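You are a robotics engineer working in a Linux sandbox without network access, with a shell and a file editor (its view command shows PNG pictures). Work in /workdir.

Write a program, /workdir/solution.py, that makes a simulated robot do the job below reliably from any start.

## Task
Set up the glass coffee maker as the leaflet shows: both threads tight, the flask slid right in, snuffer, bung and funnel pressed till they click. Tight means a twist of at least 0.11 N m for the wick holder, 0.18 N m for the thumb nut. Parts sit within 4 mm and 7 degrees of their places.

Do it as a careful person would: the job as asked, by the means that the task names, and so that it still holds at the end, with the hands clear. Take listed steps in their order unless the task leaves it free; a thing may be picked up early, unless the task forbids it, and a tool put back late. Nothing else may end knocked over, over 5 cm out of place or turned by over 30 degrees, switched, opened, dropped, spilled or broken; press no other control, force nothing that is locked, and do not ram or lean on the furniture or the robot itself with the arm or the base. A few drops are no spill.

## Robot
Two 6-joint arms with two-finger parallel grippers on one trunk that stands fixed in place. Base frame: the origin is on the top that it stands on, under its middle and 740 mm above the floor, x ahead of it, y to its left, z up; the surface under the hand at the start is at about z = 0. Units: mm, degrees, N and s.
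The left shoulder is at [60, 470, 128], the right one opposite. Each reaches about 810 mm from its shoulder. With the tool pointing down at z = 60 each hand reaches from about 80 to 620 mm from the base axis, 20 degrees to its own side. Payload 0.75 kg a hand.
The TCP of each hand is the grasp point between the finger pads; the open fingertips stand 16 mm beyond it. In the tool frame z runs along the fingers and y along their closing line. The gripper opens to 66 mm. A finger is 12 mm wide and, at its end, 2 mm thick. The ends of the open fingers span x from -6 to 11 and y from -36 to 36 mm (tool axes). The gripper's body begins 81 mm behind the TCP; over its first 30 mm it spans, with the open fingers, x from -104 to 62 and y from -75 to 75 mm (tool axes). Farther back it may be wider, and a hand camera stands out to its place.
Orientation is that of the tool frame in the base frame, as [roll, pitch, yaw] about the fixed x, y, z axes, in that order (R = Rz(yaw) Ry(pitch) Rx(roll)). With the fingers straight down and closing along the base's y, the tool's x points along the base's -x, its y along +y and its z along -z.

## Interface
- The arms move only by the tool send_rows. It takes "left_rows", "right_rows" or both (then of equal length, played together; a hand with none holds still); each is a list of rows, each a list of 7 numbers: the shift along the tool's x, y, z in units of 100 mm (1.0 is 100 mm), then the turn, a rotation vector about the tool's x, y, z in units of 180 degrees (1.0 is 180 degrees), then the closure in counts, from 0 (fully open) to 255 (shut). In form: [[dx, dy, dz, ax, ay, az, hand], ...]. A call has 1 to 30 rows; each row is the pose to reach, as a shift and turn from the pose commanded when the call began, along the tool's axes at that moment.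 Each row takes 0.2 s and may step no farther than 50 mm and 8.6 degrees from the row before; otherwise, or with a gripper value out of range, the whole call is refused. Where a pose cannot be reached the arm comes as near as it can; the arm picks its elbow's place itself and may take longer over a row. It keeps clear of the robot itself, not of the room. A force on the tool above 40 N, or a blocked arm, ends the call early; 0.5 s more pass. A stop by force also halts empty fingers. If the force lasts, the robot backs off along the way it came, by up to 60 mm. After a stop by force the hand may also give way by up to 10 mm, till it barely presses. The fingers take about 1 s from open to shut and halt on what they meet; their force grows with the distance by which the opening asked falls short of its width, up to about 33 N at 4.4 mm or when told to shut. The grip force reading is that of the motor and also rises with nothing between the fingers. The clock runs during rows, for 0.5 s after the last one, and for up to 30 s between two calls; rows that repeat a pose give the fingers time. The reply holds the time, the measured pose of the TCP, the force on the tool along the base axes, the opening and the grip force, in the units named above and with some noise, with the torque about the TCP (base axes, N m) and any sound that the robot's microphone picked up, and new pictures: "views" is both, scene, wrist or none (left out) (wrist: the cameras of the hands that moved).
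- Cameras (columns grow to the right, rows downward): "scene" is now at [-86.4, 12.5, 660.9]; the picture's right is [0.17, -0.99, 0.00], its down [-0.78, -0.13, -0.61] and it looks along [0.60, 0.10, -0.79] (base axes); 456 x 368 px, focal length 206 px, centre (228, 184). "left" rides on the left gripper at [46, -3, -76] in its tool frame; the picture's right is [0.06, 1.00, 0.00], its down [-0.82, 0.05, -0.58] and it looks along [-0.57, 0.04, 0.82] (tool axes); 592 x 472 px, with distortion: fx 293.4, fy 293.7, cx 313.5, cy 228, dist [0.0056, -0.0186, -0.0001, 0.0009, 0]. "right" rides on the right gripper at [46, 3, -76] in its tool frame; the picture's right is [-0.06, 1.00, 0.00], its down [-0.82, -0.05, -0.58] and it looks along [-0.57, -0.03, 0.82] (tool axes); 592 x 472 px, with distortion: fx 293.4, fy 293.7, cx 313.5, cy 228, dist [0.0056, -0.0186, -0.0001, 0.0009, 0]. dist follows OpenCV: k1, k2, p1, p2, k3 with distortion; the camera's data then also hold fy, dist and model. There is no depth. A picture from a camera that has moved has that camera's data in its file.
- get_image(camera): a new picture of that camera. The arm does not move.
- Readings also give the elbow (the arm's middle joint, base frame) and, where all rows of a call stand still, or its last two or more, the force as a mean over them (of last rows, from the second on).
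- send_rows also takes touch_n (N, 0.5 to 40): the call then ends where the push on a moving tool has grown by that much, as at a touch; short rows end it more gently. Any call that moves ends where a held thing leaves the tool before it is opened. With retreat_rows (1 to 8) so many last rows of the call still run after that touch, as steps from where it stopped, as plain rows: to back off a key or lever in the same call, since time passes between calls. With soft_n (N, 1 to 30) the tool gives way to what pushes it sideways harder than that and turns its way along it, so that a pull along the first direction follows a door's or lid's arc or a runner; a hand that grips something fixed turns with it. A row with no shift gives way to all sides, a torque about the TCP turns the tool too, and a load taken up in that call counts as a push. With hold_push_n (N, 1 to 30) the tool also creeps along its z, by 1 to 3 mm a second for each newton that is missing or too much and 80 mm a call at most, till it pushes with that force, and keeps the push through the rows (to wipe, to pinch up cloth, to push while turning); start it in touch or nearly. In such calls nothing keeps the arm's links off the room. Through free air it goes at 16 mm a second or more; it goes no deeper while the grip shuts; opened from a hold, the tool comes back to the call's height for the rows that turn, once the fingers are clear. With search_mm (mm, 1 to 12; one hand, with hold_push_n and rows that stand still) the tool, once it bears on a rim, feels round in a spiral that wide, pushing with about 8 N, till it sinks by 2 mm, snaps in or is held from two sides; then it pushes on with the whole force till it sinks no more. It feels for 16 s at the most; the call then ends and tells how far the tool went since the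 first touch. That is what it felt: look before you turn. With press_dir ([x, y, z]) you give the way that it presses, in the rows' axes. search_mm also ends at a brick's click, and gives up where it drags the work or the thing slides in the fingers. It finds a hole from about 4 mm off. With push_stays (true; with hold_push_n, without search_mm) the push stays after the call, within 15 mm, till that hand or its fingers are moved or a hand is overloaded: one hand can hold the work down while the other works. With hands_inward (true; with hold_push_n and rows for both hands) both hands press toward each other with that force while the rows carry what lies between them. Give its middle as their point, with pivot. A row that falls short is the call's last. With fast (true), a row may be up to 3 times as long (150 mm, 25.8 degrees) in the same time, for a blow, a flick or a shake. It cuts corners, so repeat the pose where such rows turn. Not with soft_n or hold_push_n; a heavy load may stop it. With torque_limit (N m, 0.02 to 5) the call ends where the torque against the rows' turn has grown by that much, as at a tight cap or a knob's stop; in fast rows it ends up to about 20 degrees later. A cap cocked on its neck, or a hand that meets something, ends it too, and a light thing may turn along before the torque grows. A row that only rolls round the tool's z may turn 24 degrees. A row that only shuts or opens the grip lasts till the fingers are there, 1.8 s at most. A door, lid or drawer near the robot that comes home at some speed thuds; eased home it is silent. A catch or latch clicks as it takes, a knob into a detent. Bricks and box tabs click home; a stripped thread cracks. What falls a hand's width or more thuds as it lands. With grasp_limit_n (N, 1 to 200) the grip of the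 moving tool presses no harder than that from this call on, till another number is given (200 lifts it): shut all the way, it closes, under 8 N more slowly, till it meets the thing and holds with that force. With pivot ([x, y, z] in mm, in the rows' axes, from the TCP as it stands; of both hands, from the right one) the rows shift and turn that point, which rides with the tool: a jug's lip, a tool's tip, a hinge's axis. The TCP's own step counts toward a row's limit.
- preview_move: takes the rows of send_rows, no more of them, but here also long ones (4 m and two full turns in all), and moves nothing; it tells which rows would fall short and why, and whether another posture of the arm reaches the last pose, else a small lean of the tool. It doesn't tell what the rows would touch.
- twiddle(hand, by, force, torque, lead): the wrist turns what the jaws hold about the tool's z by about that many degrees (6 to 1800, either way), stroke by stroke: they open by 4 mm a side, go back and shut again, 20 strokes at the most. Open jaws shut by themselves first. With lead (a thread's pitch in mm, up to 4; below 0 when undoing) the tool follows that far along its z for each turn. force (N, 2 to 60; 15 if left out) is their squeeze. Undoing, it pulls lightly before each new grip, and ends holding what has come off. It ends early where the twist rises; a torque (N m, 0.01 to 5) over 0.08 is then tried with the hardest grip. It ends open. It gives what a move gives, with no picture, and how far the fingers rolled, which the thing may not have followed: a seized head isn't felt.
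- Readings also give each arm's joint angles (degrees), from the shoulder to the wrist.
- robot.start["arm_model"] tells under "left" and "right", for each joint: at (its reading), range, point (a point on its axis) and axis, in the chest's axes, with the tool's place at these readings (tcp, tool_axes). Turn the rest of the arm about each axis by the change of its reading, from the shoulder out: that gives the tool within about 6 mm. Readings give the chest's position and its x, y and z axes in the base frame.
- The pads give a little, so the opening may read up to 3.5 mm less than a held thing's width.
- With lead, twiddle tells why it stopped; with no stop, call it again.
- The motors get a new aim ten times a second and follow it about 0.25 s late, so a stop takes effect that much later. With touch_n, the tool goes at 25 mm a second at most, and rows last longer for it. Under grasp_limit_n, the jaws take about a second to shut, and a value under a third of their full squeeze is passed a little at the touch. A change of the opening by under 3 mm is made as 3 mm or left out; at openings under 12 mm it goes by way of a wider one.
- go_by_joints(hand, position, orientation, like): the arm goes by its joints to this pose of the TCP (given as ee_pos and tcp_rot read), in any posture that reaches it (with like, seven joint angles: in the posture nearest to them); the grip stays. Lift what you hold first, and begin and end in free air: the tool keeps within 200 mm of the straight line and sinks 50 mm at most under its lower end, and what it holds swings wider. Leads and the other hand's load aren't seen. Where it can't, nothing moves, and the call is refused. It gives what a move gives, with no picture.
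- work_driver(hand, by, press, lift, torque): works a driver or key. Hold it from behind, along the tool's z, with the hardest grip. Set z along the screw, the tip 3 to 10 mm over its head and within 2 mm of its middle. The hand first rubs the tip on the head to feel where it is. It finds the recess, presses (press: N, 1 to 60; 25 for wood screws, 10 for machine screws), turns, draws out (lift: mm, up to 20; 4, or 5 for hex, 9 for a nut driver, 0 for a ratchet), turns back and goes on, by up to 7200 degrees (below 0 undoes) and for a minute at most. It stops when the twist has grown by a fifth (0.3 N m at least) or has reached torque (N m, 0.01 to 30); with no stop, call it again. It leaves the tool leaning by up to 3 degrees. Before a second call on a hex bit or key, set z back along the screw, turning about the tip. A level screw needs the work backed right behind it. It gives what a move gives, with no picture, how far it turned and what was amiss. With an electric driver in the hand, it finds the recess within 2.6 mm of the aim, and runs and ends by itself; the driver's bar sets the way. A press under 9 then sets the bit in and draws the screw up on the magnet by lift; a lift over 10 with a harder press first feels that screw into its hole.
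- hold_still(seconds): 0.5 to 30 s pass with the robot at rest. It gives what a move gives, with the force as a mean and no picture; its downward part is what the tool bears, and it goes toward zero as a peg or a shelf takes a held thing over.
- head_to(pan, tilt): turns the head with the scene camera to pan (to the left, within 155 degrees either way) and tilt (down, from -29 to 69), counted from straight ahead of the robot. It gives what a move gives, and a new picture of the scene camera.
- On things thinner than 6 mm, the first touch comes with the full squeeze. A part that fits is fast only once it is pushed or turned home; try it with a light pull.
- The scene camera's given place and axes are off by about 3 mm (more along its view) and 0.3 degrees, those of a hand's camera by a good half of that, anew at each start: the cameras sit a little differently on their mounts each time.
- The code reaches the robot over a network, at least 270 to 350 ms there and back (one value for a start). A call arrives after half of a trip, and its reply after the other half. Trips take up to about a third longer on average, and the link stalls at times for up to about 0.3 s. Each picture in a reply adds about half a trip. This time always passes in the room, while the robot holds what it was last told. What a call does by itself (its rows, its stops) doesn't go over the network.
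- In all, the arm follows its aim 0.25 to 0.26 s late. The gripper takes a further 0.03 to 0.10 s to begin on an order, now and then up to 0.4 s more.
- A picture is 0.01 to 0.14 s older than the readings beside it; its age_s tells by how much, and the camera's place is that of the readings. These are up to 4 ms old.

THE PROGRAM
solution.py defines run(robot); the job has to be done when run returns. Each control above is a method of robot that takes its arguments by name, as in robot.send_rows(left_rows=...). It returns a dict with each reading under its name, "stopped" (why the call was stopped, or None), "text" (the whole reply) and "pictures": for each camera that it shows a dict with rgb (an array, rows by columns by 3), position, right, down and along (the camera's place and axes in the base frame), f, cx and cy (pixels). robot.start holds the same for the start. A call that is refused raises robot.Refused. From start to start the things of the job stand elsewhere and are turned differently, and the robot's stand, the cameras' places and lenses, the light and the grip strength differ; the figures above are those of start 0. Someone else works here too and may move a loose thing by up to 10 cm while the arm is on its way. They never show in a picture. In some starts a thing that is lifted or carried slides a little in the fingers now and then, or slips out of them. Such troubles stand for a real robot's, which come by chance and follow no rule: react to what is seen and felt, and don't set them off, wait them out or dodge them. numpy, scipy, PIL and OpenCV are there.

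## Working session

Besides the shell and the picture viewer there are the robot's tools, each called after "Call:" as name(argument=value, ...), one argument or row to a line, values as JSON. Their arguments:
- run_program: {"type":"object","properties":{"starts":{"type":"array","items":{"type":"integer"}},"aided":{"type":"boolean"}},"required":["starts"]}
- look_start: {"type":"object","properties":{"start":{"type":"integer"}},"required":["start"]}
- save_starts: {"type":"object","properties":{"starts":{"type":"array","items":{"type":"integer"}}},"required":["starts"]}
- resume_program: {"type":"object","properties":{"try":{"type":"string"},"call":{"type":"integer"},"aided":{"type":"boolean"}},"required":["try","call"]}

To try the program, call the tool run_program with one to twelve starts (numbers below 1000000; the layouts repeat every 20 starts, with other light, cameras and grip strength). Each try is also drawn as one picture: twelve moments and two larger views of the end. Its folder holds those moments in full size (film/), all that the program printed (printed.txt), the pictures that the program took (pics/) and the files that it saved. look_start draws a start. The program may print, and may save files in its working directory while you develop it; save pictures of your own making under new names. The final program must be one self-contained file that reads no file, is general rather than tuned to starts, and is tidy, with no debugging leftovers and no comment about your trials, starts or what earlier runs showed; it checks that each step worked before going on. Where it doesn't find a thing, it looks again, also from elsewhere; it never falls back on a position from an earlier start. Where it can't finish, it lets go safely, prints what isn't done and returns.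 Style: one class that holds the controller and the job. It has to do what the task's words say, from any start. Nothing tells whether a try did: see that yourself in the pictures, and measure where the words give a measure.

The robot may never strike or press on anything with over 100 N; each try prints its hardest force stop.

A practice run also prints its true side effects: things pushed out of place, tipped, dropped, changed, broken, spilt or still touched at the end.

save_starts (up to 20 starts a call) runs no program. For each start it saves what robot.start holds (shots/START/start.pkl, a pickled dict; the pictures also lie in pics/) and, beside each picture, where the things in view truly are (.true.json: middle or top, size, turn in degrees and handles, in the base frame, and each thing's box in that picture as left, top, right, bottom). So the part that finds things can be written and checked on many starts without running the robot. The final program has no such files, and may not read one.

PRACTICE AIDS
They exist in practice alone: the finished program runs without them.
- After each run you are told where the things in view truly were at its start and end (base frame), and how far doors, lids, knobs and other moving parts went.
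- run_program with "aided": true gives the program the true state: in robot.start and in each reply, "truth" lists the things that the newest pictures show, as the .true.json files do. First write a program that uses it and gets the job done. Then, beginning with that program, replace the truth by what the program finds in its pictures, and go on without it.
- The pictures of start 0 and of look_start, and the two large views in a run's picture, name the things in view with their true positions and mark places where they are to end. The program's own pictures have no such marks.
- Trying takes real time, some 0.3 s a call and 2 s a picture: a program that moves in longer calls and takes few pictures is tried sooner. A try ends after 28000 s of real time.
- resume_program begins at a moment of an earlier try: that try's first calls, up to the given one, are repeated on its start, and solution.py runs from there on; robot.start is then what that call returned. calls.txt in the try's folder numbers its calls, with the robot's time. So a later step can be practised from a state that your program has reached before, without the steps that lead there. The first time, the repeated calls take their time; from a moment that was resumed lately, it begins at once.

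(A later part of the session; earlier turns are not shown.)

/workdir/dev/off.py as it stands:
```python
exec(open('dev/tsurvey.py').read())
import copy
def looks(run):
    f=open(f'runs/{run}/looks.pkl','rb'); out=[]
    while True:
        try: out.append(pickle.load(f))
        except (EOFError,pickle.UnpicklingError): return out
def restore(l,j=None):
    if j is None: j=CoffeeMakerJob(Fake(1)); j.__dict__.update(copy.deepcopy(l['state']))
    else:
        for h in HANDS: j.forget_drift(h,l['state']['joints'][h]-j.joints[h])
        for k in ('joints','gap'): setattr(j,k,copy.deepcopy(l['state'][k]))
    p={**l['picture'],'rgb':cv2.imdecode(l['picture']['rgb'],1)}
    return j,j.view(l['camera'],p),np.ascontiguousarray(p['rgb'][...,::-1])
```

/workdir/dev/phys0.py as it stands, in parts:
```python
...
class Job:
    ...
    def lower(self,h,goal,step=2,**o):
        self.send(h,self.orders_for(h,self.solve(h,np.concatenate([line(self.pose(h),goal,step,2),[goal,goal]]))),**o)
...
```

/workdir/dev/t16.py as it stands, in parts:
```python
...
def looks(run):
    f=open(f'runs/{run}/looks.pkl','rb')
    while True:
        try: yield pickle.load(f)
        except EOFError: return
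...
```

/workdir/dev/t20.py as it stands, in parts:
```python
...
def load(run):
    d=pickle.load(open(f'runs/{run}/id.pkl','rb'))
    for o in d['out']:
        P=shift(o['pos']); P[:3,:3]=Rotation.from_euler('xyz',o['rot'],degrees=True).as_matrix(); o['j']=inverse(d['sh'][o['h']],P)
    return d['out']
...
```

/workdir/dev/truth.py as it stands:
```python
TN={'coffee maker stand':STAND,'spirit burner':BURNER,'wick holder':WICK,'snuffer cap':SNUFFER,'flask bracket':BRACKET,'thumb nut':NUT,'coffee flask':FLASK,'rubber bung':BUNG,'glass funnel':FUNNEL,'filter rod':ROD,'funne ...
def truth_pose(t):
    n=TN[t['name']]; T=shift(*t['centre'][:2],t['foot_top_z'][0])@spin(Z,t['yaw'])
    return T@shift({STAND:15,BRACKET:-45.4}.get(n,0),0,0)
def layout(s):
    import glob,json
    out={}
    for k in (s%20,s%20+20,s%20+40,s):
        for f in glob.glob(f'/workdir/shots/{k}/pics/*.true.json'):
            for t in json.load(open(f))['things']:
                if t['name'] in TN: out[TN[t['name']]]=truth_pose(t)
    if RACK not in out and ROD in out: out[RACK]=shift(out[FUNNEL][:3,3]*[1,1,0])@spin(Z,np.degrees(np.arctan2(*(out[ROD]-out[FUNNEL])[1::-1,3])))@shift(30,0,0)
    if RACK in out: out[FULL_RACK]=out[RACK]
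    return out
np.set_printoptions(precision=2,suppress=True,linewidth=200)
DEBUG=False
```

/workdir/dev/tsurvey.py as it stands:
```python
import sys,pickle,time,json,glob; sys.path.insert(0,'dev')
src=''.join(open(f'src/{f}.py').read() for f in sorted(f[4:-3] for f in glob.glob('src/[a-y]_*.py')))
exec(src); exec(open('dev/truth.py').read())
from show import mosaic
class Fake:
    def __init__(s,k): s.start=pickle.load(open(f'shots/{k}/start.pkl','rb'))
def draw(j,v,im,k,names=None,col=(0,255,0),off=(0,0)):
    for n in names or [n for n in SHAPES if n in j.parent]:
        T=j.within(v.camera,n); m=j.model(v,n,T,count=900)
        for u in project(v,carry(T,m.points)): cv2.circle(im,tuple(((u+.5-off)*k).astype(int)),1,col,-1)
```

```bash
cd /workdir && cat src/b_shapes.py src/c_vision.py
```

```text
# ----------------------------------------------------------------- shapes

STAND, BURNER, WICK, SNUFFER = "stand", "burner", "wick holder", "snuffer"
BRACKET, NUT, FLASK, BUNG = "bracket", "thumb nut", "flask", "bung"
FUNNEL, ROD, LID, RACK, FULL_RACK = "funnel", "filter rod", "lid", "funnel holder", "holder with funnel and rod"
THINGS = (STAND, BURNER, WICK, SNUFFER, BRACKET, NUT, FLASK, BUNG, FUNNEL, ROD, LID, RACK)
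POST = shift(-72, 0, 0)
FIELD_SCALE, FIELD_RIM = 3, 12


def solid(paint, outline, heights=None, frame=np.eye(4)):
    """A body turned from an (r, z) outline or, with heights, drawn up from an (x, y) outline."""
    outline = np.array(outline, float)
    drawn = outline.copy()
    if heights is None:
        drawn[drawn[:, 0] == 0, 0] = -FIELD_RIM
    corner = drawn.min(0) - FIELD_RIM
    size = np.ceil((drawn.max(0) + FIELD_RIM - corner) * FIELD_SCALE).astype(int)
    inside = np.zeros(size[::-1], np.uint8)
    cv2.fillPoly(inside, [np.round((drawn - corner) * FIELD_SCALE).astype(np.int32)], 1)
    field = cv2.distanceTransform(1 - inside, cv2.DIST_L2, 5) - cv2.distanceTransform(inside, cv2.DIST_L2, 5)
    return SimpleNamespace(paint=paint, outline=outline, heights=heights, frame=frame, unframe=inv(frame),
                           corner=corner, field=field.T / FIELD_SCALE)


def box(paint, xs, ys, zs):
    return solid(paint, [(xs[0], ys[0]), (xs[1], ys[0]), (xs[1], ys[1]), (xs[0], ys[1])], zs)


def placed(solids, pose):
    return [SimpleNamespace(**{**vars(body), "frame": pose @ body.frame, "unframe": body.unframe @ inv(pose)})
            for body in solids]


def arc(x, y, radius, start, end, count):
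    angles = np.radians(np.linspace(start, end, count))
    return list(zip(x + radius * np.cos(angles), y + radius * np.sin(angles)))


def mirrored(half):
    return half + [(x, -y) for x, y in half[::-1]]


def distance_to(solids, points):
    """Signed distance from points to a shape; a solid painted None is a hole in those before it."""
    distance = np.full(points.shape[:-1], np.inf)
    for body in solids:
        local = points @ body.unframe[:3, :3].T + body.unframe[:3, 3]
        flat = local[..., :2] if body.heights else np.stack([norm(local[..., :2]), local[..., 2]], -1)
        cell = (flat - body.corner) * FIELD_SCALE
        nearest = np.clip(cell, 0, np.array(body.field.shape) - 1)
        index = np.rint(nearest).astype(int)
        gap = body.field[index[..., 0], index[..., 1]] + norm(cell - nearest) / FIELD_SCALE
        if body.heights:
            beyond = np.maximum(body.heights[0] - local[..., 2], local[..., 2] - body.heights[1])
            gap = np.hypot(np.maximum(gap, 0), np.maximum(beyond, 0)) + np.minimum(np.maximum(gap, beyond), 0)
        distance = np.minimum(distance, gap) if body.paint else np.maximum(distance, -gap)
    return distance


def rim_points(outline, step):
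    """Points along a closed outline, with the outward normals."""
    sides = np.roll(outline, -1, 0) - outline
    ends = np.cumsum(norm(sides))
    along = np.arange(step / 2, ends[-1], step)
    side = np.searchsorted(ends, along)
    forward = unit(sides[side])
    return outline[side] + sides[side] + (along - ends[side])[:, None] * forward, forward[:, ::-1] * [1, -1]


@cache
def skin(name, step):
    """Evenly spread points on a thing's surface, with their normals and paints."""
    points, normals, paints = [], [], []
    for body in filter(lambda body: body.paint, SHAPES[name]):
        rim, outward = rim_points(body.outline, step)
        if body.heights:
            low, high = body.heights
            levels = np.linspace(low, high, 2 * int((high - low) / step + 1) + 1)[1::2]
            rows = [(*at, z, *out, 0) for at, out in zip(rim, outward) for z in levels]
            stride = max(1, round(step * FIELD_SCALE))
            grid = np.argwhere(body.field[::stride, ::stride] < -0.5) * stride / FIELD_SCALE + body.corner
            rows += [(*at, z, 0, 0, out) for at in grid for z, out in ((low, -1), (high, 1))]
        else:
            rows = [(r * c, r * s, z, nr * c, nr * s, nz) for (r, z), (nr, nz) in zip(rim, outward) if r > 0.1
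                    for c, s in arc(0, 0, 1, z * 40, z * 40 + 360, int(6.3 * r / step) + 3)[1:]]
        rows = np.array(rows).reshape(-1, 6)
        points.append(carry(body.frame, rows[:, :3]))
        normals.append(rows[:, 3:] @ body.frame[:3, :3].T)
        paints += [body.paint] * len(rows)
    return np.vstack(points), np.vstack(normals), np.array(paints)


def spread_out(points, count):
    """Some of the points, each as far as may be from those before it."""
    chosen = [points[norm(points).argmax()]]
    while len(chosen) < count:
        chosen.append(points[cdist(points, chosen).min(1).argmax()])
    return np.array(chosen)


def contour(solids, eye, step):
    """Points on a shape's edges and silhouettes, each with the normal of the plane through its edge and the eye."""
    points, tangents = [], []
    for body in solids:
        viewpoint = moved(body.unframe, eye)
        sides = unit(np.roll(body.outline, -1, 0) - body.outline)
        sharp = (sides * np.roll(sides, 1, 0)).sum(1) < 0.88
        rim, outward = rim_points(body.outline, step)
        if body.heights:
            facing = ((viewpoint[:2] - body.outline) * sides[:, ::-1]) @ [1, -1] > 0
            rows = [(*at, z, -out[1], out[0], 0) for at, out in zip(rim, outward) for z in body.heights]
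            rows += [(*at, z, 0, 0, 1) for at in body.outline[sharp | (facing != np.roll(facing, 1))]
                     for z in np.arange(body.heights[0] + step / 2, body.heights[1], step)]
        else:
            rows = [(r * c, r * s, z, -s, c, 0) for r, z in body.outline[sharp] if r > 1
                    for c, s in arc(0, 0, 1, 0, 360, int(6.3 * r / step) + 5)[1:]]
            bearing, distance = np.arctan2(viewpoint[1], viewpoint[0]), norm(viewpoint[:2])
            for (r, z), (nr, nz) in zip(rim, outward):
                reach = r * nr - nz * (viewpoint[2] - z)
                if r > 0.5 and abs(reach) < abs(nr) * distance:
                    rows += [(r * np.cos(angle), r * np.sin(angle), z, -nz * np.cos(angle), -nz * np.sin(angle), nr)
                             for angle in bearing + np.arccos(reach / nr / distance) * np.array([-1, 1])]
        rows = np.array(rows).reshape(-1, 6)
        points.append(carry(body.frame, rows[:, :3]))
        tangents.append(rows[:, 3:] @ body.frame[:3, :3].T)
    points = np.vstack(points)
    return points, unit(np.cross(np.vstack(tangents), points - eye))


SHAPES = {
    STAND: [
        solid("steel", mirrored(arc(0, 0, 62, 2, 156.3, 40) + [(-88, 16.7), (-92, 11.7)]), (0, 11.7)),
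        solid(None, [(0, 5), (27.8, 5), (27.8, 11.7), (0, 11.7)]),
        solid("steel", [(0, 11.7), (10.8, 11.7), (6.9, 22.9), (6.9, 174), (11.7, 174), (11.7, 176.5), (0, 176.5)],
              frame=POST),
        box("steel", (-76.6, -67.4), (-4.6, 4.6), (176.5, 193.9)),
        solid("steel", [(0, 193.9), (2.4, 193.9), (2.4, 207), (0, 207)], frame=POST)],
    BURNER: [solid("copper", [(0, 0), (26, 0), (26, 21.5), (21, 26), (10.9, 26), (10.9, 36), (7.85, 36), (7.85, 26), (0, 26)])],
    WICK: [
        solid("brass", [(0, 0), (15.3, 0), (15.3, 14.8), (4.6, 14.8), (4.6, 21.6), (0, 21.6)]),
        solid("white", [(0, 21.6), (3.3, 21.6), (3.3, 27), (0, 27)])],
    SNUFFER: [solid("steel", [(0, 0), (9, 0), (9, 15.3), (5, 17.4), (0, 18)])],
    NUT: [solid("brass", [(0, 0), (9, 0), (9, 12.5), (13.8, 12.5), (13.8, 21.5), (12, 23), (0, 23)])],
    BUNG: [solid("red", [(6.5, 0), (14.5, 0), (14.5, 14), (21, 14), (21, 24), (8.7, 24), (6.5, 22)])],
    FLASK: [
        solid("glass", [(0, 0)] + arc(0, 35.6, 40, -62, 62, 14) + [(18.3, 110.2), (0, 110.2)]),
        solid("dark", [(18.6, 110.2), (25.9, 110.2), (25.9, 125), (18.6, 125)])],
    LID: [solid("dark", [(0, 0), (30.7, 0), (30.7, 5), (37, 5), (37, 8.8), (4.7, 12.2), (4.7, 25.5)]
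                + arc(7.2, 28.5, 3, -90, 0, 5) + arc(6.2, 30, 4, 0, 90, 6) + [(0, 34)])],
    BRACKET: [
        solid("dark", mirrored([(12.4, 8.6), (9.4, 11.6), (-9.6, 11.6), (-12.6, 8.6)]), (0, 20)),
        box(None, (-4.8, 4.8), (-4.8, 4.8), (0, 20)),
        solid("dark", mirrored(arc(72.2, 0, 19.9, 175, 90, 10) + [(95.4, 19.9), (103.4, 23.9), (103.4, 28)]
                               + arc(72.2, 0, 28, 90, 161.5, 10) + [(12.4, 8.9)]), (0, 10))],
    FUNNEL: [
        solid("glass", [(4.6, 0), (6.8, 0), (6.8, 112), (14, 112), (14, 127), (19.5, 128), (24.5, 131), (28.8, 136),
                        (32.2, 143), (34.3, 150), (35, 159), (35, 217), (32.5, 217), (32.5, 159), (30, 144), (23, 133),
                        (4.6, 130)]),
        solid("white", [(34.8, 201.5), (35.1, 201.5), (35.1, 204.5), (34.8, 204.5)])],
    ROD: [solid("white", [(0, 0), (3, 0), (3, 43), (17, 43), (17, 45), (10.5, 53), (3, 53), (3, 100.6), (6.5, 102.6),
                          (6.5, 117), (0, 117)])],
    RACK: [
        box("wood", (-75, 75), (-40, 40), (0, 11.5)), box("wood", (-58, -4), (-23.5, 23), (119, 130)),
        box("wood", (-58, -4), (-23.5, 23), (40, 50)), box("wood", (-58, -4), (23, 33.6), (11.5, 130)),
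        box("wood", (30.5, 69.5), (-22, 17), (11.5, 60))],
}
IN_RACK = {FUNNEL: shift(-30, 0, 18), ROD: shift(50, 0, 16)}
ANGULAR = (STAND, BRACKET, RACK, FULL_RACK)
SHAPES[FULL_RACK] = SHAPES[RACK] + [body for name, seat in IN_RACK.items() for body in placed(SHAPES[name], seat)]
TRUNK = [solid("dark", [(0, 0), (45, 0), (45, 90), (0, 90)]),
         solid("dark", [(0, 0), (32, 0), (32, 700), (0, 700)], frame=spin(Y, -8))]
ARM_BASE = [solid("dark", [(0, 0), (116, 0), (110, 60), (108, 150), (60, 185), (0, 185)])]
SKINS = {name: skin(name, 4)[0] for name in SHAPES}
HULLS = {name: spread_out(points, 60) for name, points in SKINS.items()}
GIRTH = {name: norm(points[:, :2]).max() for name, points in SKINS.items()}
BULK = {name: norm(points).max() for name, points in SKINS.items()}


# --------------------------------------------------------------- pictures

# Colours as logarithms of green, red over green and green over blue, less those of the table's wood.
PAINTS = {
    "table": [(0, 0, 0), (-0.25, 0.02, 0.04)],
    "wood": [(-0.1, 0, -0.02), (-0.45, 0.08, 0.08)],
    "steel": [(0.15, -0.18, -0.36), (-0.25, -0.15, -0.3), (-0.55, -0.04, -0.12)],
    "white": [(0.2, -0.18, -0.33), (-0.1, -0.12, -0.22)],
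    "dark": [(-0.65, -0.16, -0.34), (-1.0, -0.12, -0.28), (-0.9, -0.02, -0.08), (-1.4, -0.08, -0.22)],
    "glass": [(-0.22, -0.1, -0.1)],
    "brass": [(-0.45, 0.05, 0.26), (-0.7, 0.1, 0.45), (-0.8, 0.18, 0.55), (-0.15, 0.0, 0.2), (0.3, -0.18, -0.2)],
    "copper": [(-0.3, 0.22, -0.02), (-0.7, 0.28, 0.08), (-1.0, 0.4, 0.28), (-1.1, 0.25, 0.05)],
    "red": [(-0.5, 0.42, -0.2), (-0.9, 0.55, -0.12), (-1.3, 0.6, -0.1)],
}
PAINT_SPREAD = np.array([0.22, 0.05, 0.1], np.float32)
TO_HUES = np.array([[0, 1, 0], [1, -1, 0], [0, 1, -1]], np.float32)
UNCOVERED = 1e4
FINGERTIP_LINES = [((-1.5, 33, 16), (10.2, 0, 0)), ((-1.5, 33, 16), (-4.3, 0, -25)), ((8.8, 34, 16), (5.9, 7.1, -25))]


def lens_pose(picture):
    pose = shift(picture["position"])
    pose[:3, :3] = Rotation.from_matrix(np.array([picture[axis] for axis in ("right", "down", "along")]).T).as_matrix()
    return pose


def view_of(camera, picture):
    """A picture with its colours and edge directions worked out."""
    sharp = cv2.GaussianBlur(picture["rgb"].astype(np.float32), (0, 0), 0.7)
    tone = np.log(sharp + 25)
    across, down = (cv2.Sobel(tone, cv2.CV_32F, *order) / 8 for order in ((1, 0), (0, 1)))
    grain = np.dstack([(across ** 2 - down ** 2).sum(2), 2 * (across * down).sum(2)])
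    grain /= (norm(grain) + 0.03 ** 2)[..., None]
    return SimpleNamespace(
        camera=camera, sharp=sharp, hues=tone @ TO_HUES.T, paints={},
        grain=cv2.GaussianBlur(grain, (0, 0), 0.8).view(np.complex64)[..., 0],
        focal=np.array([picture["f"], picture.get("fy", picture["f"])]), centre=(picture["cx"], picture["cy"]),
        bend=picture.get("dist", np.zeros(5)), cover=np.full(sharp.shape[:2], UNCOVERED, np.float32), wood=None)


def project(view, points):
    """The pixels of points that are given in the camera's frame."""
    depth = np.maximum(points[..., 2], 1)
    x, y = points[..., 0] / depth, points[..., 1] / depth
    k1, k2, p1, p2, _ = view.bend
    square = np.minimum(x * x + y * y, 2.2)
    swell = 1 + square * (k1 + square * k2) + 2 * (p1 * np.clip(y, -2, 2) + p2 * np.clip(x, -2, 2))
    return np.stack([x * swell + p2 * square, y * swell + p1 * square], -1) * view.focal + view.centre


def cells_of(view, points):
    """Row and column of each point, and whether it shows there, in front of the robot."""
    rows, columns = view.cover.shape
    pixels = np.clip(project(view, points) + 0.5, 0, [columns - 1, rows - 1]).astype(int)
    cells = pixels[..., 1], pixels[..., 0]
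    return cells, view.cover[cells] > points[..., 2]


def cover_with(view, pieces, balls, blur):
    """Note at each pixel how near the robot comes, from convex pieces and balls in the camera's frame."""
    balls = balls[balls[:, 2] > balls[:, 3] + 5]
    ring = np.array(arc(0, 0, 1, 0, 360, 13))
    toward = unit(balls[:, :3])
    right = unit(np.cross(toward, [0, 1, 0.01]))
    hoops = balls[:, None, :3] + balls[:, 3, None, None] * (ring @ np.stack([right, np.cross(toward, right)], 1))
    shapes = [(piece[:, 2].mean() - 4, piece) for piece in pieces if piece[:, 2].max() > 5]
    for depth, corners in sorted(shapes + list(zip(balls[:, 2] - balls[:, 3], hoops)), key=lambda shape: -shape[0]):
        pixels = np.clip(project(view, corners), -9000, 9000).round().astype(np.int32)
        cv2.fillConvexPoly(view.cover, cv2.convexHull(pixels), float(depth))
    view.cover[[0, -1]] = view.cover[:, [0, -1]] = -UNCOVERED
    view.cover = cv2.erode(view.cover, cv2.getStructuringElement(cv2.MORPH_ELLIPSE, (2 * blur + 1,) * 2))


def likeness(view, paint):
    """For each pixel, how sure it is that it shows this paint."""
    if paint not in view.paints:
        scaled = (view.hues - view.wood) / PAINT_SPREAD

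        def near(colours):
            return sum(np.exp(-0.5 * cv2.transform((scaled - np.float32(colour) / PAINT_SPREAD) ** 2, np.ones((1, 3))))
                       for colour in colours)
        own = near(PAINTS[paint])
        view.paints[paint] = own / (own + 0.03 + (paint not in ("table", "wood")) * 2 * near(PAINTS["table"]))
    return view.paints[paint]


def colour_match(view, spots, paints):
    """How well spots in the camera's frame show their paints; those out of sight count for nothing."""
    (rows, columns), shown = cells_of(view, spots)
    total = 0
    for paint in set(paints):
        own = paints == paint
        total = total + ((likeness(view, paint)[rows[..., own], columns[..., own]] - 0.3) * shown[..., own]).sum(-1)
    return total / max(len(paints), 1)


def evidence(view, model, poses):
    """How strongly the picture speaks for each of some poses of a model."""
    across = (poses[:, 0, :3] + 1j * poses[:, 1, :3]) @ model.normals.T
    cells, shown = cells_of(view, carry(poses, model.points))
    edges = (((view.grain[cells] * across.conj() / across).real - 0.2) * shown).sum(-1) / max(len(model.points), 8)
    return 50 * edges + 25 * colour_match(view, carry(poses, model.spots), model.paints)


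def search(view, model, prior, spread, random):
    """The pose near a prior that the picture speaks for best, by rounds of trying many and keeping the best."""
    values, vectors = np.linalg.eigh(spread)
    root = vectors * np.sqrt(np.maximum(values, 0))
    pixels = project(view, carry(prior @ nudge(np.vstack([np.zeros(6), root.T])), model.points))
    sways = np.median(norm(pixels[1:] - pixels[0]), 1)
    tried = np.zeros((1, 6))
    width = 1.3
    while width * norm(sways) > 0.9:
        count = int(np.clip(12 * (width * norm(sways)) ** 1.5, 100, 1500))
        tried = np.vstack([tried, tried[random.integers(len(tried), size=count)]
                           + random.normal(size=(count, 6)) * width])
        scores = evidence(view, model, prior @ nudge(tried @ root.T)) - 0.5 * norm(tried) ** 2
        tried = tried[np.argsort(-scores)[:count // 50 + 2]]
        width *= 0.4
    return prior @ nudge(root @ tried[0])


def find_edges(view, pixels, across, reach):
    """Along the line through each pixel, the offset of the likeliest edge and its contrast."""
    offsets = np.arange(-reach - 1, reach + 1.01, 0.5)
    lines = pixels[:, None] + offsets[:, None] * across[:, None]
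    profile = sum(cv2.remap(view.sharp, np.float32(lines + aside * across[:, None, ::-1] * [-1, 1]), None,
                            cv2.INTER_CUBIC, borderMode=cv2.BORDER_REPLICATE) for aside in (-1, 0, 1)) / 3
    slope = norm(profile[:, 2:] - profile[:, :-2])
    before, at, after = slope[:, :-2], slope[:, 1:-1], slope[:, 2:]
    contrast = at / (profile[:, 2:-2].mean(2) + 25) * (at > before) * (at >= after)
    best = np.arange(len(pixels)), (contrast / (contrast + 0.05) * np.exp(-(offsets[2:-2] / reach) ** 2)).argmax(1)
    refinement = np.clip((before - after)[best] / np.minimum((before - 2 * at + after)[best], -1e-6), -1, 1) / 4
    return offsets[2:-2][best[1]] + refinement, contrast[best]


def snap(view, model, pose, prior, spread):
    """Lay a model's edges onto the picture's; gives the pose, what the picture tells of it and how well it fits."""
    for reach in (4, 3, 2):
        points, normals = carry(pose, model.points), model.normals @ pose[:3, :3].T
        cells, shown = cells_of(view, points)
        across = unit(normals[:, :2])
        offsets, contrast = find_edges(view, project(view, points), across, reach)
        slope = np.c_[model.normals, np.radians(np.cross(model.points, model.normals))]
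        slope *= (view.focal[0] / np.maximum(points[:, 2] * norm(normals[:, :2]), 1))[:, None]
        strayed, step = six_of(inv(prior) @ pose), np.zeros(6)
        for _ in range(4):
            misses = offsets - slope @ step
            fitting = shown * contrast ** 2 / (contrast ** 2 + 0.035 ** 2) / (1 + (misses / (0.35 * reach)) ** 2)
            grasp = slope.T @ (slope * fitting[:, None])
            pull = slope.T @ (fitting * offsets)
            step = spread @ np.linalg.solve(np.eye(6) + grasp @ spread, pull + grasp @ strayed) - strayed
        pose = pose @ nudge(step)
    return SimpleNamespace(pose=pose, weight=grasp, pull=pull - grasp @ step, shown=shown.sum(),
                           fit=fitting.sum() / max(shown.sum(), 1))


def fingertip_model(eye):
    """The outline of the open fingers' ends, as seen from a point."""
    starts, ways = np.moveaxis(np.vstack([FINGERTIP_LINES, np.multiply(FINGERTIP_LINES, [1, -1, 1])]), 1, 0)
    points = (starts + np.linspace(0.1, 0.9, 16)[:, None, None] * ways).reshape(-1, 3)
    return SimpleNamespace(points=points, normals=unit(np.cross(np.tile(ways, (16, 1)), points - eye)),
                           spots=np.zeros((0, 3)), paints=np.array([]))


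def plan_points(pitch=5.0):
    """A grid on the table's plane, all round the robot."""
    return np.mgrid[-700:701:pitch, -400:801:pitch, :1].transpose(1, 2, 3, 0)[:, :, 0, [1, 0, 2]]


def prism(corners, apex=(0, 0, 1e9)):
    """The planes (outward normal, offset) that rise from round some points of the table, straight up or to an apex."""
    corners = cv2.convexHull(np.float32(corners)[:, :2].copy())[:, 0].astype(float)
    corners = np.c_[corners, np.zeros(len(corners))]
    normals = unit(np.cross(np.roll(corners, -1, 0) - corners, apex - corners))
    return np.c_[normals, (normals * corners).sum(1)]


def beyond(planes, points):
    """How far points lie outside a convex body."""
    return (points @ planes[:, :3].T - planes[:, 3]).max(-1)
```

```bash
cd /workdir && cat dev/harness.py dev/m1.py; cat rs lg sl; ls runs | tail -20; cat dev/t11.py
```

```text
import pickle, time, os, sys, copy, traceback, resource, glob
exec(open('/workdir/dev/truth.py').read())
KEYS=('parent','base','bias','doubt','joints','gap','opening','table','leaflet','wood','read_tool','order','slack','came','shoulder','lost','sides','turned','daring','heard')
LOG=open('log.txt','w')
def log(*a): print(*a,file=LOG,flush=True)
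class Proxy:
    def __init__(s,robot,calls=0): s.robot=robot; s.calls=calls; s.start=robot.start; s.Refused=robot.Refused; s.truth={}; s.clock=robot.start.get('clock',0); s.take(robot.start)
    def take(s,r):
        for t in r.get('truth') or []:
            if t['name'] in TN: s.truth[TN[t['name']]]=t
    def __getattr__(s,name):
        def call(**a):
            st=[f.name for f in traceback.extract_stack()[:-1] if f.name not in ('call','run','work','persist','<module>','send','view','step','ease','_run_code','_run_module_as_main','go_to_best','follow')][-4:]
            try: r=getattr(s.robot,name)(**a)
            except s.Refused as e: log('  REFUSED',name,e); raise
            s.calls+=1; s.take(r); s.clock=r.get('clock',s.clock)
            odd=[l[:230] for l in r['text'].split('\n') if l and not l.startswith(('left_','right_','clock','chest','head','truth','left joints','right joints','taken'))]
            if name!='get_image':
                h='left' if 'left_rows' in a else 'right' if 'right_rows' in a else s.__dict__.get('hand','left'); s.hand=h
                log(f"{s.calls} t{s.clock:.0f} {'/'.join(st)} {h[0]} n{len(a.get(h+'_rows',[]))} p{np.array(r[h+'_ee_pos'])} F{np.array(r[h+'_force'])} T{np.array(r[h+'_torque'])} g{r[h+'_finger_gap']}",*['\n   ~ '+o for o in odd])
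            return r
        return call
class Dev(CoffeeMakerJob):
    nlook=0
    def state(self): return copy.deepcopy({k:getattr(self,k) for k in KEYS})
    def view(self,camera,picture=None):
        r=self.robot.get_image(camera=camera); p=r['pictures'][camera]; self.nlook+=1
        pickle.dump(dict(camera=camera,picture={**p,'rgb':cv2.imencode('.png',p['rgb'])[1]},state=self.state(),truth=r.get('truth'),call=self.robot.calls),LOOKS); LOOKS.flush()
        log(f"{self.robot.calls} LOOK {self.nlook-1} {camera}",'/'.join([f.name for f in traceback.extract_stack()[:-1] if f.name not in('look','step','run','work','persist')][-3:]))
        return CoffeeMakerJob.view(self,camera,p)
    def err(self,n):
        t=self.robot.truth.get(n)
        if t is None: return ''
        c=moved(self.pose(n),(SKINS[n].min(0)+SKINS[n].max(0))/2*[n in ANGULAR,0,1])
        return f"err{(c-t['centre']).round(1)} tilt {lean_of(self.pose(n)):.1f}/{t['tilt']}"+(f" yaw {wrap(heading_of(self.pose(n))-t['yaw']):.1f}" if n in ANGULAR else '')
    def sight(self,view,name):
        self.last=None; ok=CoffeeMakerJob.sight(self,view,name)
        if self.last:
            f,m,e,prior,spread=self.last; d=six_of(inv(prior)@f.pose)
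            log(f"      {name:13s}{'ok' if ok else 'NO'} n{f.shown} fit{f.fit:.2f} ev{e:.0f} chi{d@np.linalg.solve(spread,d):.0f} d{norm(f.pose[:3,3]):.0f} mv{d.round(1)}",self.err(name))
        return ok
    def find(self,view):
        lost=set(self.lost); f=CoffeeMakerJob.find(self,view)
        if lost: log('      lost',sorted(lost),'found',f)
        return f
    def misfit(self,name,offset=np.zeros(3)):
        m=CoffeeMakerJob.misfit(self,name,offset); log('      misfit',name,m[0],f"lean {m[1]:.1f} doubt {norm(self.doubt_at_nose(name)):.2f}"); return m
    def send(self,hand,orders,**o):
        rec=dict(hand=hand,o0=self.order[hand].copy(),orders=np.array(orders),q0=self.joints[hand].copy(),slack=self.slack[hand].copy(),held=self.held(hand),by=[f.name for f in traceback.extract_stack()[-4:-1]])
        try: return CoffeeMakerJob.send(self,hand,orders,**o)
        finally: pickle.dump({**rec,'q1':self.joints[hand],'F':self.reply[hand+'_force'],'T':self.reply[hand+'_torque'],'call':self.robot.calls,'stopped':self.reply['stopped']},SENDS); SENDS.flush()
    def twist(self,hand):
        t=CoffeeMakerJob.twist(self,hand); log(f'      twist {t:.3f}',*[round(v) for v in self.turned.values()]); return t
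    def go_to_best(self,h,p,c):
        t=time.process_time(); b=CoffeeMakerJob.go_to_best(self,h,p,c); log(f"      went {h} chart{chart(self.shoulder[h],p[b]).round()} cost {c[b]:.0f} cpu {time.process_time()-t:.1f}"); return b
    def persist(self,action,name):
        def step(name):
            pickle.dump(dict(state=self.state(),calls=self.robot.calls,clock=self.robot.clock,read=[self.reply[h+'_ee_pos'] for h in HANDS],step=(action.__name__,name),turn=self.random),open(f'ck_{self.robot.calls}.pkl','wb'))
            log(f'=== {action.__name__} {name} call {self.robot.calls} t{self.robot.clock:.0f} wall {time.time()-T0:.0f} cpu {time.process_time():.0f}')
            try: action(name)
            except Exception as e:
                log('!!!',e,[f.name for f in traceback.extract_tb(e.__traceback__)]); print(f'[{self.robot.calls}]',end=' '); raise
        if self.skip:
            if self.skip!=(action.__name__,name): return
            self.skip=None
        c=self.robot.calls; CoffeeMakerJob.persist(self,step,name)
        if self.robot.calls>c: print(f'{name[:4] if action.__name__=="install" else action.__name__}@{c}',end=' ',flush=True)
        if STOP==(action.__name__,name): raise SystemExit
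    def begin(self):
        if not self.skip: CoffeeMakerJob.begin(self)
    skip=None
LOOKS=open('looks.pkl','wb'); SENDS=open('sends.pkl','wb'); T0=time.time(); STOP=None
def make(robot):
    if robot.start['clock']<1: return Dev(Proxy(robot))
    c=pickle.loads(CK); j=Dev.__new__(Dev); CoffeeMakerJob.__init__(j,SimpleNamespace(start=c['start']))
    j.__dict__.update(c['state']); [j.resync(h) for h in HANDS]; j.robot=Proxy(robot,c['calls']); j.reply=robot.start; j.random=c['turn']; j.skip=c['step']; return j

def run(robot):
    j=make(robot)
    try: j.work()
    except SystemExit: pass
    except RuntimeError as e: print(e)
    except Exception: print(traceback.format_exc(limit=-2))
    print(f'end t{j.robot.clock:.0f} wall {time.time()-T0:.0f} cpu {time.process_time():.0f}')
#!/bin/sh
# rs RUN CALL : build solution.py with that checkpoint inside
sh mk.sh ${3:-m1}; python3 - $1 $2 <<'P'
import sys,pickle,base64,zlib
c=pickle.load(open(f'runs/{sys.argv[1]}/ck_{sys.argv[2]}.pkl','rb')); s=pickle.load(open('shots/1/start.pkl','rb'))
for p in s['pictures'].values(): p['rgb']=None
c['start']=s
open('solution.py','a').write(f"\nimport zlib,base64\nCK=zlib.decompress(base64.b64decode({base64.b64encode(zlib.compress(pickle.dumps(c)))!r}))\n")
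P
rm -f log.txt looks.pkl sends.pkl
#!/bin/sh
# lg RUN A B [regex of lines to drop]
awk -v a=$2 -v b=$3 '/^[0-9]+ /{on=($1>=a&&$1<=b)} on' runs/$1/log.txt | grep -v -E "^      (${4:-lost})" | sed -E 's/(_run_module_as_main|_run_code|go_to_best|follow)\///g; s/\/drive//; s/ +/ /g' | cut -c1-${W:-150}
#!/bin/sh
# sl RUN END N : the N calls before END, only moves and misfits
./lg $1 $(($2-${3:-12})) $2 "lost|went|stand|burner|flask|funnel|filter|lid|bung|thumb|snuffer|wick|bracket" | grep -v LOOK | sed -E 's/install\///; s/ T\[[^]]*\]//'
039_start17
039_start3
039_start5
039_start6
039_start9
040_start1
041_start1
042_start1
043_start1
044_start1
045_start13
045_start14
045_start17
045_start3
045_start5
045_start8
046_start13
046_start3
046_start8
047_start13
exec(open('dev/tsurvey.py').read()); exec(open('dev/fake.py').read())
class Mock(CoffeeMakerJob):
    def look(s,c): return SimpleNamespace(seen=list(THINGS))
    def press(s,*a,**k): s.heard="snap"
    def allow_slip(s,*a): pass
    def doubt_at_nose(s,n):
        h=s.parent[n]; return .1*unit((s.pose(n)-s.pose(LENS[h]))[:3,3]*[1,1,0]+1e-3)
    def shut_on(s,h,n,g):
        s.robot.width[h]=STEPS[n].width; CoffeeMakerJob.shut_on(s,h,n,g); s.robot.width[h]=0 if s.mode=='screw' else s.robot.width[h]
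    def grip(s,h,o):
        if o: s.robot.width[h]=0
        CoffeeMakerJob.grip(s,h,o)
    def twist(s,h): return max(0,s.turned[s.cur]-THREADS[s.cur].run)*THREADS[s.cur].stiffness if s.opening[h]==0 else 0
    def go_to_best(s,h,p,c):
        b=CoffeeMakerJob.go_to_best(s,h,p,c); f=sys._getframe(1).f_code.co_name
        if f!='park':
            ch=chart(s.shoulder[h],p[b]); e=''
            if f=='peer': r=s.pose(LENS[h])[:3,3]-sys._getframe(1).f_locals['point']; e=f" d{norm(r):.0f} el{np.degrees(np.arcsin(r[2]/norm(r))):.0f}"
            s.out.append(f"{f[:4]} {h[0]} t{ch[5]:.0f} c{c[b]:.0f}{e}")
        return b
    def persist(s,a,n):
        def b(n):
            try: a(n)
            except RuntimeError as e:
                import traceback; raise RuntimeError(str(e)+' in '+traceback.extract_tb(e.__traceback__)[2].name+'/'+traceback.extract_tb(e.__traceback__)[-3].name)
        return CoffeeMakerJob.persist(s,b,n)
    def widest_stroke(s,n):
        h,g=CoffeeMakerJob.widest_stroke(s,n); s.out.append(f'span{5*len(g)-5}'); return h,g
Kin.hold_still=lambda s,**a:dict(s.r); Kin.Refused=KeyError
def setup(k):
    r=Kin(k); j=Mock(r); j.out=[]
    j.put(LENS['scene'],None,lens_pose(r.start['pictures']['scene']),np.ones(6)); j.survey_table(j.view('scene',r.start['pictures']['scene']))
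    j.sides={17:(-660,560),0:(-575,660),4:(-575,660),10:(-575,660)}.get(k%20,(-600,600))
    for h in HANDS: j.bias[SLOT[h,'flex']]=0
    for n,T in layout(k).items():
        if n in THINGS and n not in IN_RACK: j.put(n,None,T,np.ones(6))
    j.lost=set(); return r,j
if __name__=='__main__':
  for k in map(int,sys.argv[1:]):
    r,j=setup(k); t0=time.time(); print('== layout',k)
    try:
        for n in STEPS:
            j.cur=n; j.out=[]; c0=r.r['clock']; t1=time.time(); j.mode='put'; j.persist(j.install,n)
            if n in THREADS: j.mode='screw'; j.persist(j.screw,n)
            print(f"  {n[:7]:8}{r.r['clock']-c0:4.0f}s {time.time()-t1:3.0f}cpu",' | '.join(j.out),flush=True)
    except RuntimeError as e: print('FAIL',e,j.out)
    print('total',round(r.r['clock']),r.calls,round(time.time()-t0))
```

```bash
cd /workdir && cat dev/t22.py; python3 - <<'E'
import pickle
f=open('runs/045_start3/looks.pkl','rb')
L=[]
while True:
    try: L.append(pickle.load(f))
    except EOFError: break
last=None
for l in L:
    if l['call']>300: break
    for t in l['truth'] or []:
        if 'flask' in t['name'] or 'lower' in t['name'].lower():
            s=(tuple(round(x) for x in t['centre']),round(t['tilt']))
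            if s!=last: print(l['call'],l['camera'],t['name'],s); last=s
            else: print(l['call'],end=' ')
E
grep -n -E "~" runs/045_start3/log.txt | head -40
```

```text
exec(open('dev/off.py').read())
# t22 RUN NAME A B : truth of a part and its base in the looks between two calls
run,name,a,b=sys.argv[1],globals()[sys.argv[2]],int(sys.argv[3]),int(sys.argv[4]); T={}
for i,l in enumerate(looks(run)):
    for t in l['truth'] or []:
        if t['name'] in TN: T[TN[t['name']]]=t
    if a<=l['call']<=b:
        s=T[STAND]; P=shift(s['centre'])@spin(Z,s['yaw']); ref=moved(P,(15,0,0)) if STEPS[name].base!=STAND or name==BURNER else moved(P,(-57,0,0))
        t=T[name]; c=np.array(t['centre'])-(moved(spin(Z,t['yaw']),(45.4,0,0)) if name==BRACKET else 0)
        print(l['call'],i,l['camera'],name,np.array(t['centre']),'tilt',t['tilt'],'yaw',t['yaw'],'off axis',(c-ref)[:2].round(1),'| stand',s['centre'],s['yaw'])
4 scene flask bracket ((227, -281, 10), 0)
4 scene coffee flask ((287, 195, 63), 0)
5 left flask bracket ((227, -281, 10), 0)
5 left coffee flask ((287, 195, 63), 0)
6 right flask bracket ((227, -281, 10), 0)
6 right coffee flask ((287, 195, 63), 0)
8 left flask bracket ((227, -281, 10), 0)
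8 left coffee flask ((287, 195, 63), 0)
11 right flask bracket ((227, -281, 10), 0)
11 right coffee flask ((287, 195, 63), 0)
13 right flask bracket ((227, -281, 10), 0)
13 right coffee flask ((287, 195, 63), 0)
15 right flask bracket ((227, -281, 10), 0)
15 right coffee flask ((287, 195, 63), 0)
24 right flask bracket ((227, -281, 10), 0)
24 right coffee flask ((287, 195, 63), 0)
26 right flask bracket ((227, -281, 10), 0)
26 right coffee flask ((287, 195, 63), 0)
28 left flask bracket ((227, -281, 10), 0)
28 left coffee flask ((155, 255, 39), 92)
35 right flask bracket ((227, -281, 10), 0)
35 right coffee flask ((155, 255, 39), 92)
36 left flask bracket ((227, -281, 10), 0)
36 left coffee flask ((155, 255, 39), 92)
43 right flask bracket ((227, -281, 10), 0)
43 right coffee flask ((155, 255, 39), 92)
44 left flask bracket ((227, -281, 10), 0)
44 left coffee flask ((155, 255, 39), 92)
49 right flask bracket ((227, -281, 10), 0)
49 right coffee flask ((155, 255, 39), 92)
50 left flask bracket ((227, -281, 10), 0)
50 left coffee flask ((155, 255, 39), 92)
55 right flask bracket ((227, -281, 10), 0)
55 right coffee flask ((155, 255, 39), 92)
56 left flask bracket ((227, -281, 10), 0)
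56 left coffee flask ((155, 255, 39), 92)
59 right flask bracket ((227, -281, 10), 0)
59 right coffee flask ((155, 255, 39), 92)
60 left flask bracket ((227, -281, 10), 0)
60 left coffee flask ((155, 255, 39), 92)
65 right flask bracket ((227, -281, 10), 0)
65 right coffee flask ((155, 255, 39), 92)
67 right flask bracket ((227, -281, 10), 0)
67 right coffee flask ((155, 255, 39), 92)
76 right flask bracket ((227, -281, 10), 0)
76 right coffee flask ((155, 255, 39), 92)
78 right flask bracket ((227, -281, 10), 0)
78 right coffee flask ((155, 255, 39), 92)
80 left flask bracket ((227, -281, 10), 0)
80 left coffee flask ((155, 255, 39), 92)
87 right flask bracket ((227, -281, 10), 0)
87 right coffee flask ((155, 255, 39), 92)
88 left flask bracket ((227, -281, 10), 0)
88 left coffee flask ((155, 255, 39), 92)
95 right flask bracket ((227, -281, 10), 0)
95 right coffee flask ((155, 255, 39), 92)
96 left flask bracket ((227, -281, 10), 0)
96 left coffee flask ((155, 255, 39), 92)
99 right flask bracket ((227, -281, 10), 0)
99 right coffee flask ((155, 255, 39), 92)
100 left flask bracket ((227, -281, 10), 0)
100 left coffee flask ((155, 255, 39), 92)
104 right flask bracket ((227, -281, 10), 0)
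104 right coffee flask ((155, 255, 39), 92)
106 left flask bracket ((227, -281, 10), 0)
106 left coffee flask ((155, 255, 39), 92)
109 right flask bracket ((227, -281, 10), 0)
109 right coffee flask ((155, 255, 39), 92)
110 left flask bracket ((227, -281, 10), 0)
110 left coffee flask ((155, 255, 39), 92)
117 right flask bracket ((227, -281, 10), 0)
117 right coffee flask ((155, 255, 39), 92)
118 left flask bracket ((227, -281, 10), 0)
118 left coffee flask ((155, 255, 39), 92)
125 right flask bracket ((227, -281, 10), 0)
125 right coffee flask ((155, 255, 39), 92)
126 left flask bracket ((227, -281, 10), 0)
126 left coffee flask ((155, 255, 39), 92)
133 right flask bracket ((227, -281, 10), 0)
133 right coffee flask ((155, 255, 39), 92)
134 left flask bracket ((227, -281, 10), 0)
134 left coffee flask ((155, 255, 39), 92)
138 right flask bracket ((227, -281, 10), 0)
138 right coffee flask ((155, 255, 39), 92)
139 left flask bracket ((227, -281, 10), 0)
139 left coffee flask ((155, 255, 39), 92)
144 right flask bracket ((227, -281, 10), 0)
144 right coffee flask ((155, 255, 39), 92)
145 left flask bracket ((227, -281, 10), 0)
145 left coffee flask ((155, 255, 39), 92)
148 right flask bracket ((227, -281, 10), 0)
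148 right coffee flask ((155, 255, 39), 92)
149 left flask bracket ((227, -281, 10), 0)
149 left coffee flask ((155, 255, 39), 92)
152 right flask bracket ((227, -281, 10), 0)
152 right coffee flask ((155, 255, 39), 92)
161 right flask bracket ((227, -281, 10), 0)
161 right coffee flask ((155, 255, 39), 92)
174 right flask bracket ((227, -281, 10), 0)
174 right coffee flask ((155, 255, 39), 92)
186 right flask bracket ((227, -281, 10), 0)
186 right coffee flask ((155, 255, 39), 92)
195 right flask bracket ((227, -281, 10), 0)
195 right coffee flask ((155, 255, 39), 92)
208 right flask bracket ((227, -281, 10), 0)
208 right coffee flask ((155, 255, 39), 92)
224 right flask bracket ((227, -281, 10), 0)
224 right coffee flask ((155, 255, 39), 92)
248 right flask bracket ((227, -281, 10), 0)
248 right coffee flask ((155, 255, 39), 92)
250 scene flask bracket ((227, -281, 10), 0)
250 scene coffee flask ((155, 255, 39), 92)
252 left flask bracket ((227, -281, 10), 0)
252 left coffee flask ((155, 255, 39), 92)
256 right flask bracket ((227, -281, 10), 0)
256 right coffee flask ((155, 255, 39), 92)
259 right flask bracket ((227, -281, 10), 0)
259 right coffee flask ((155, 255, 39), 92)
261 right flask bracket ((227, -281, 10), 0)
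261 right coffee flask ((155, 255, 39), 92)
266 right flask bracket ((227, -281, 10), 0)
266 right coffee flask ((155, 255, 39), 92)
269 right flask bracket ((227, -281, 10), 0)
269 right coffee flask ((155, 255, 39), 92)
271 left flask bracket ((227, -281, 10), 0)
271 left coffee flask ((155, 255, 39), 92)
278 right flask bracket ((227, -281, 10), 0)
278 right coffee flask ((155, 255, 39), 92)
279 left flask bracket ((227, -281, 10), 0)
279 left coffee flask ((155, 255, 39), 92)
286 right flask bracket ((227, -281, 10), 0)
286 right coffee flask ((155, 255, 39), 92)
287 left flask bracket ((227, -281, 10), 0)
287 left coffee flask ((155, 255, 39), 92)
294 right flask bracket ((227, -281, 10), 0)
294 right coffee flask ((155, 255, 39), 92)
295 left flask bracket ((227, -281, 10), 0)
295 left coffee flask ((155, 255, 39), 92)
300 right flask bracket ((227, -281, 10), 0)
300 right coffee flask ((155, 255, 39), 92)
692:   ~ heard: snap
```

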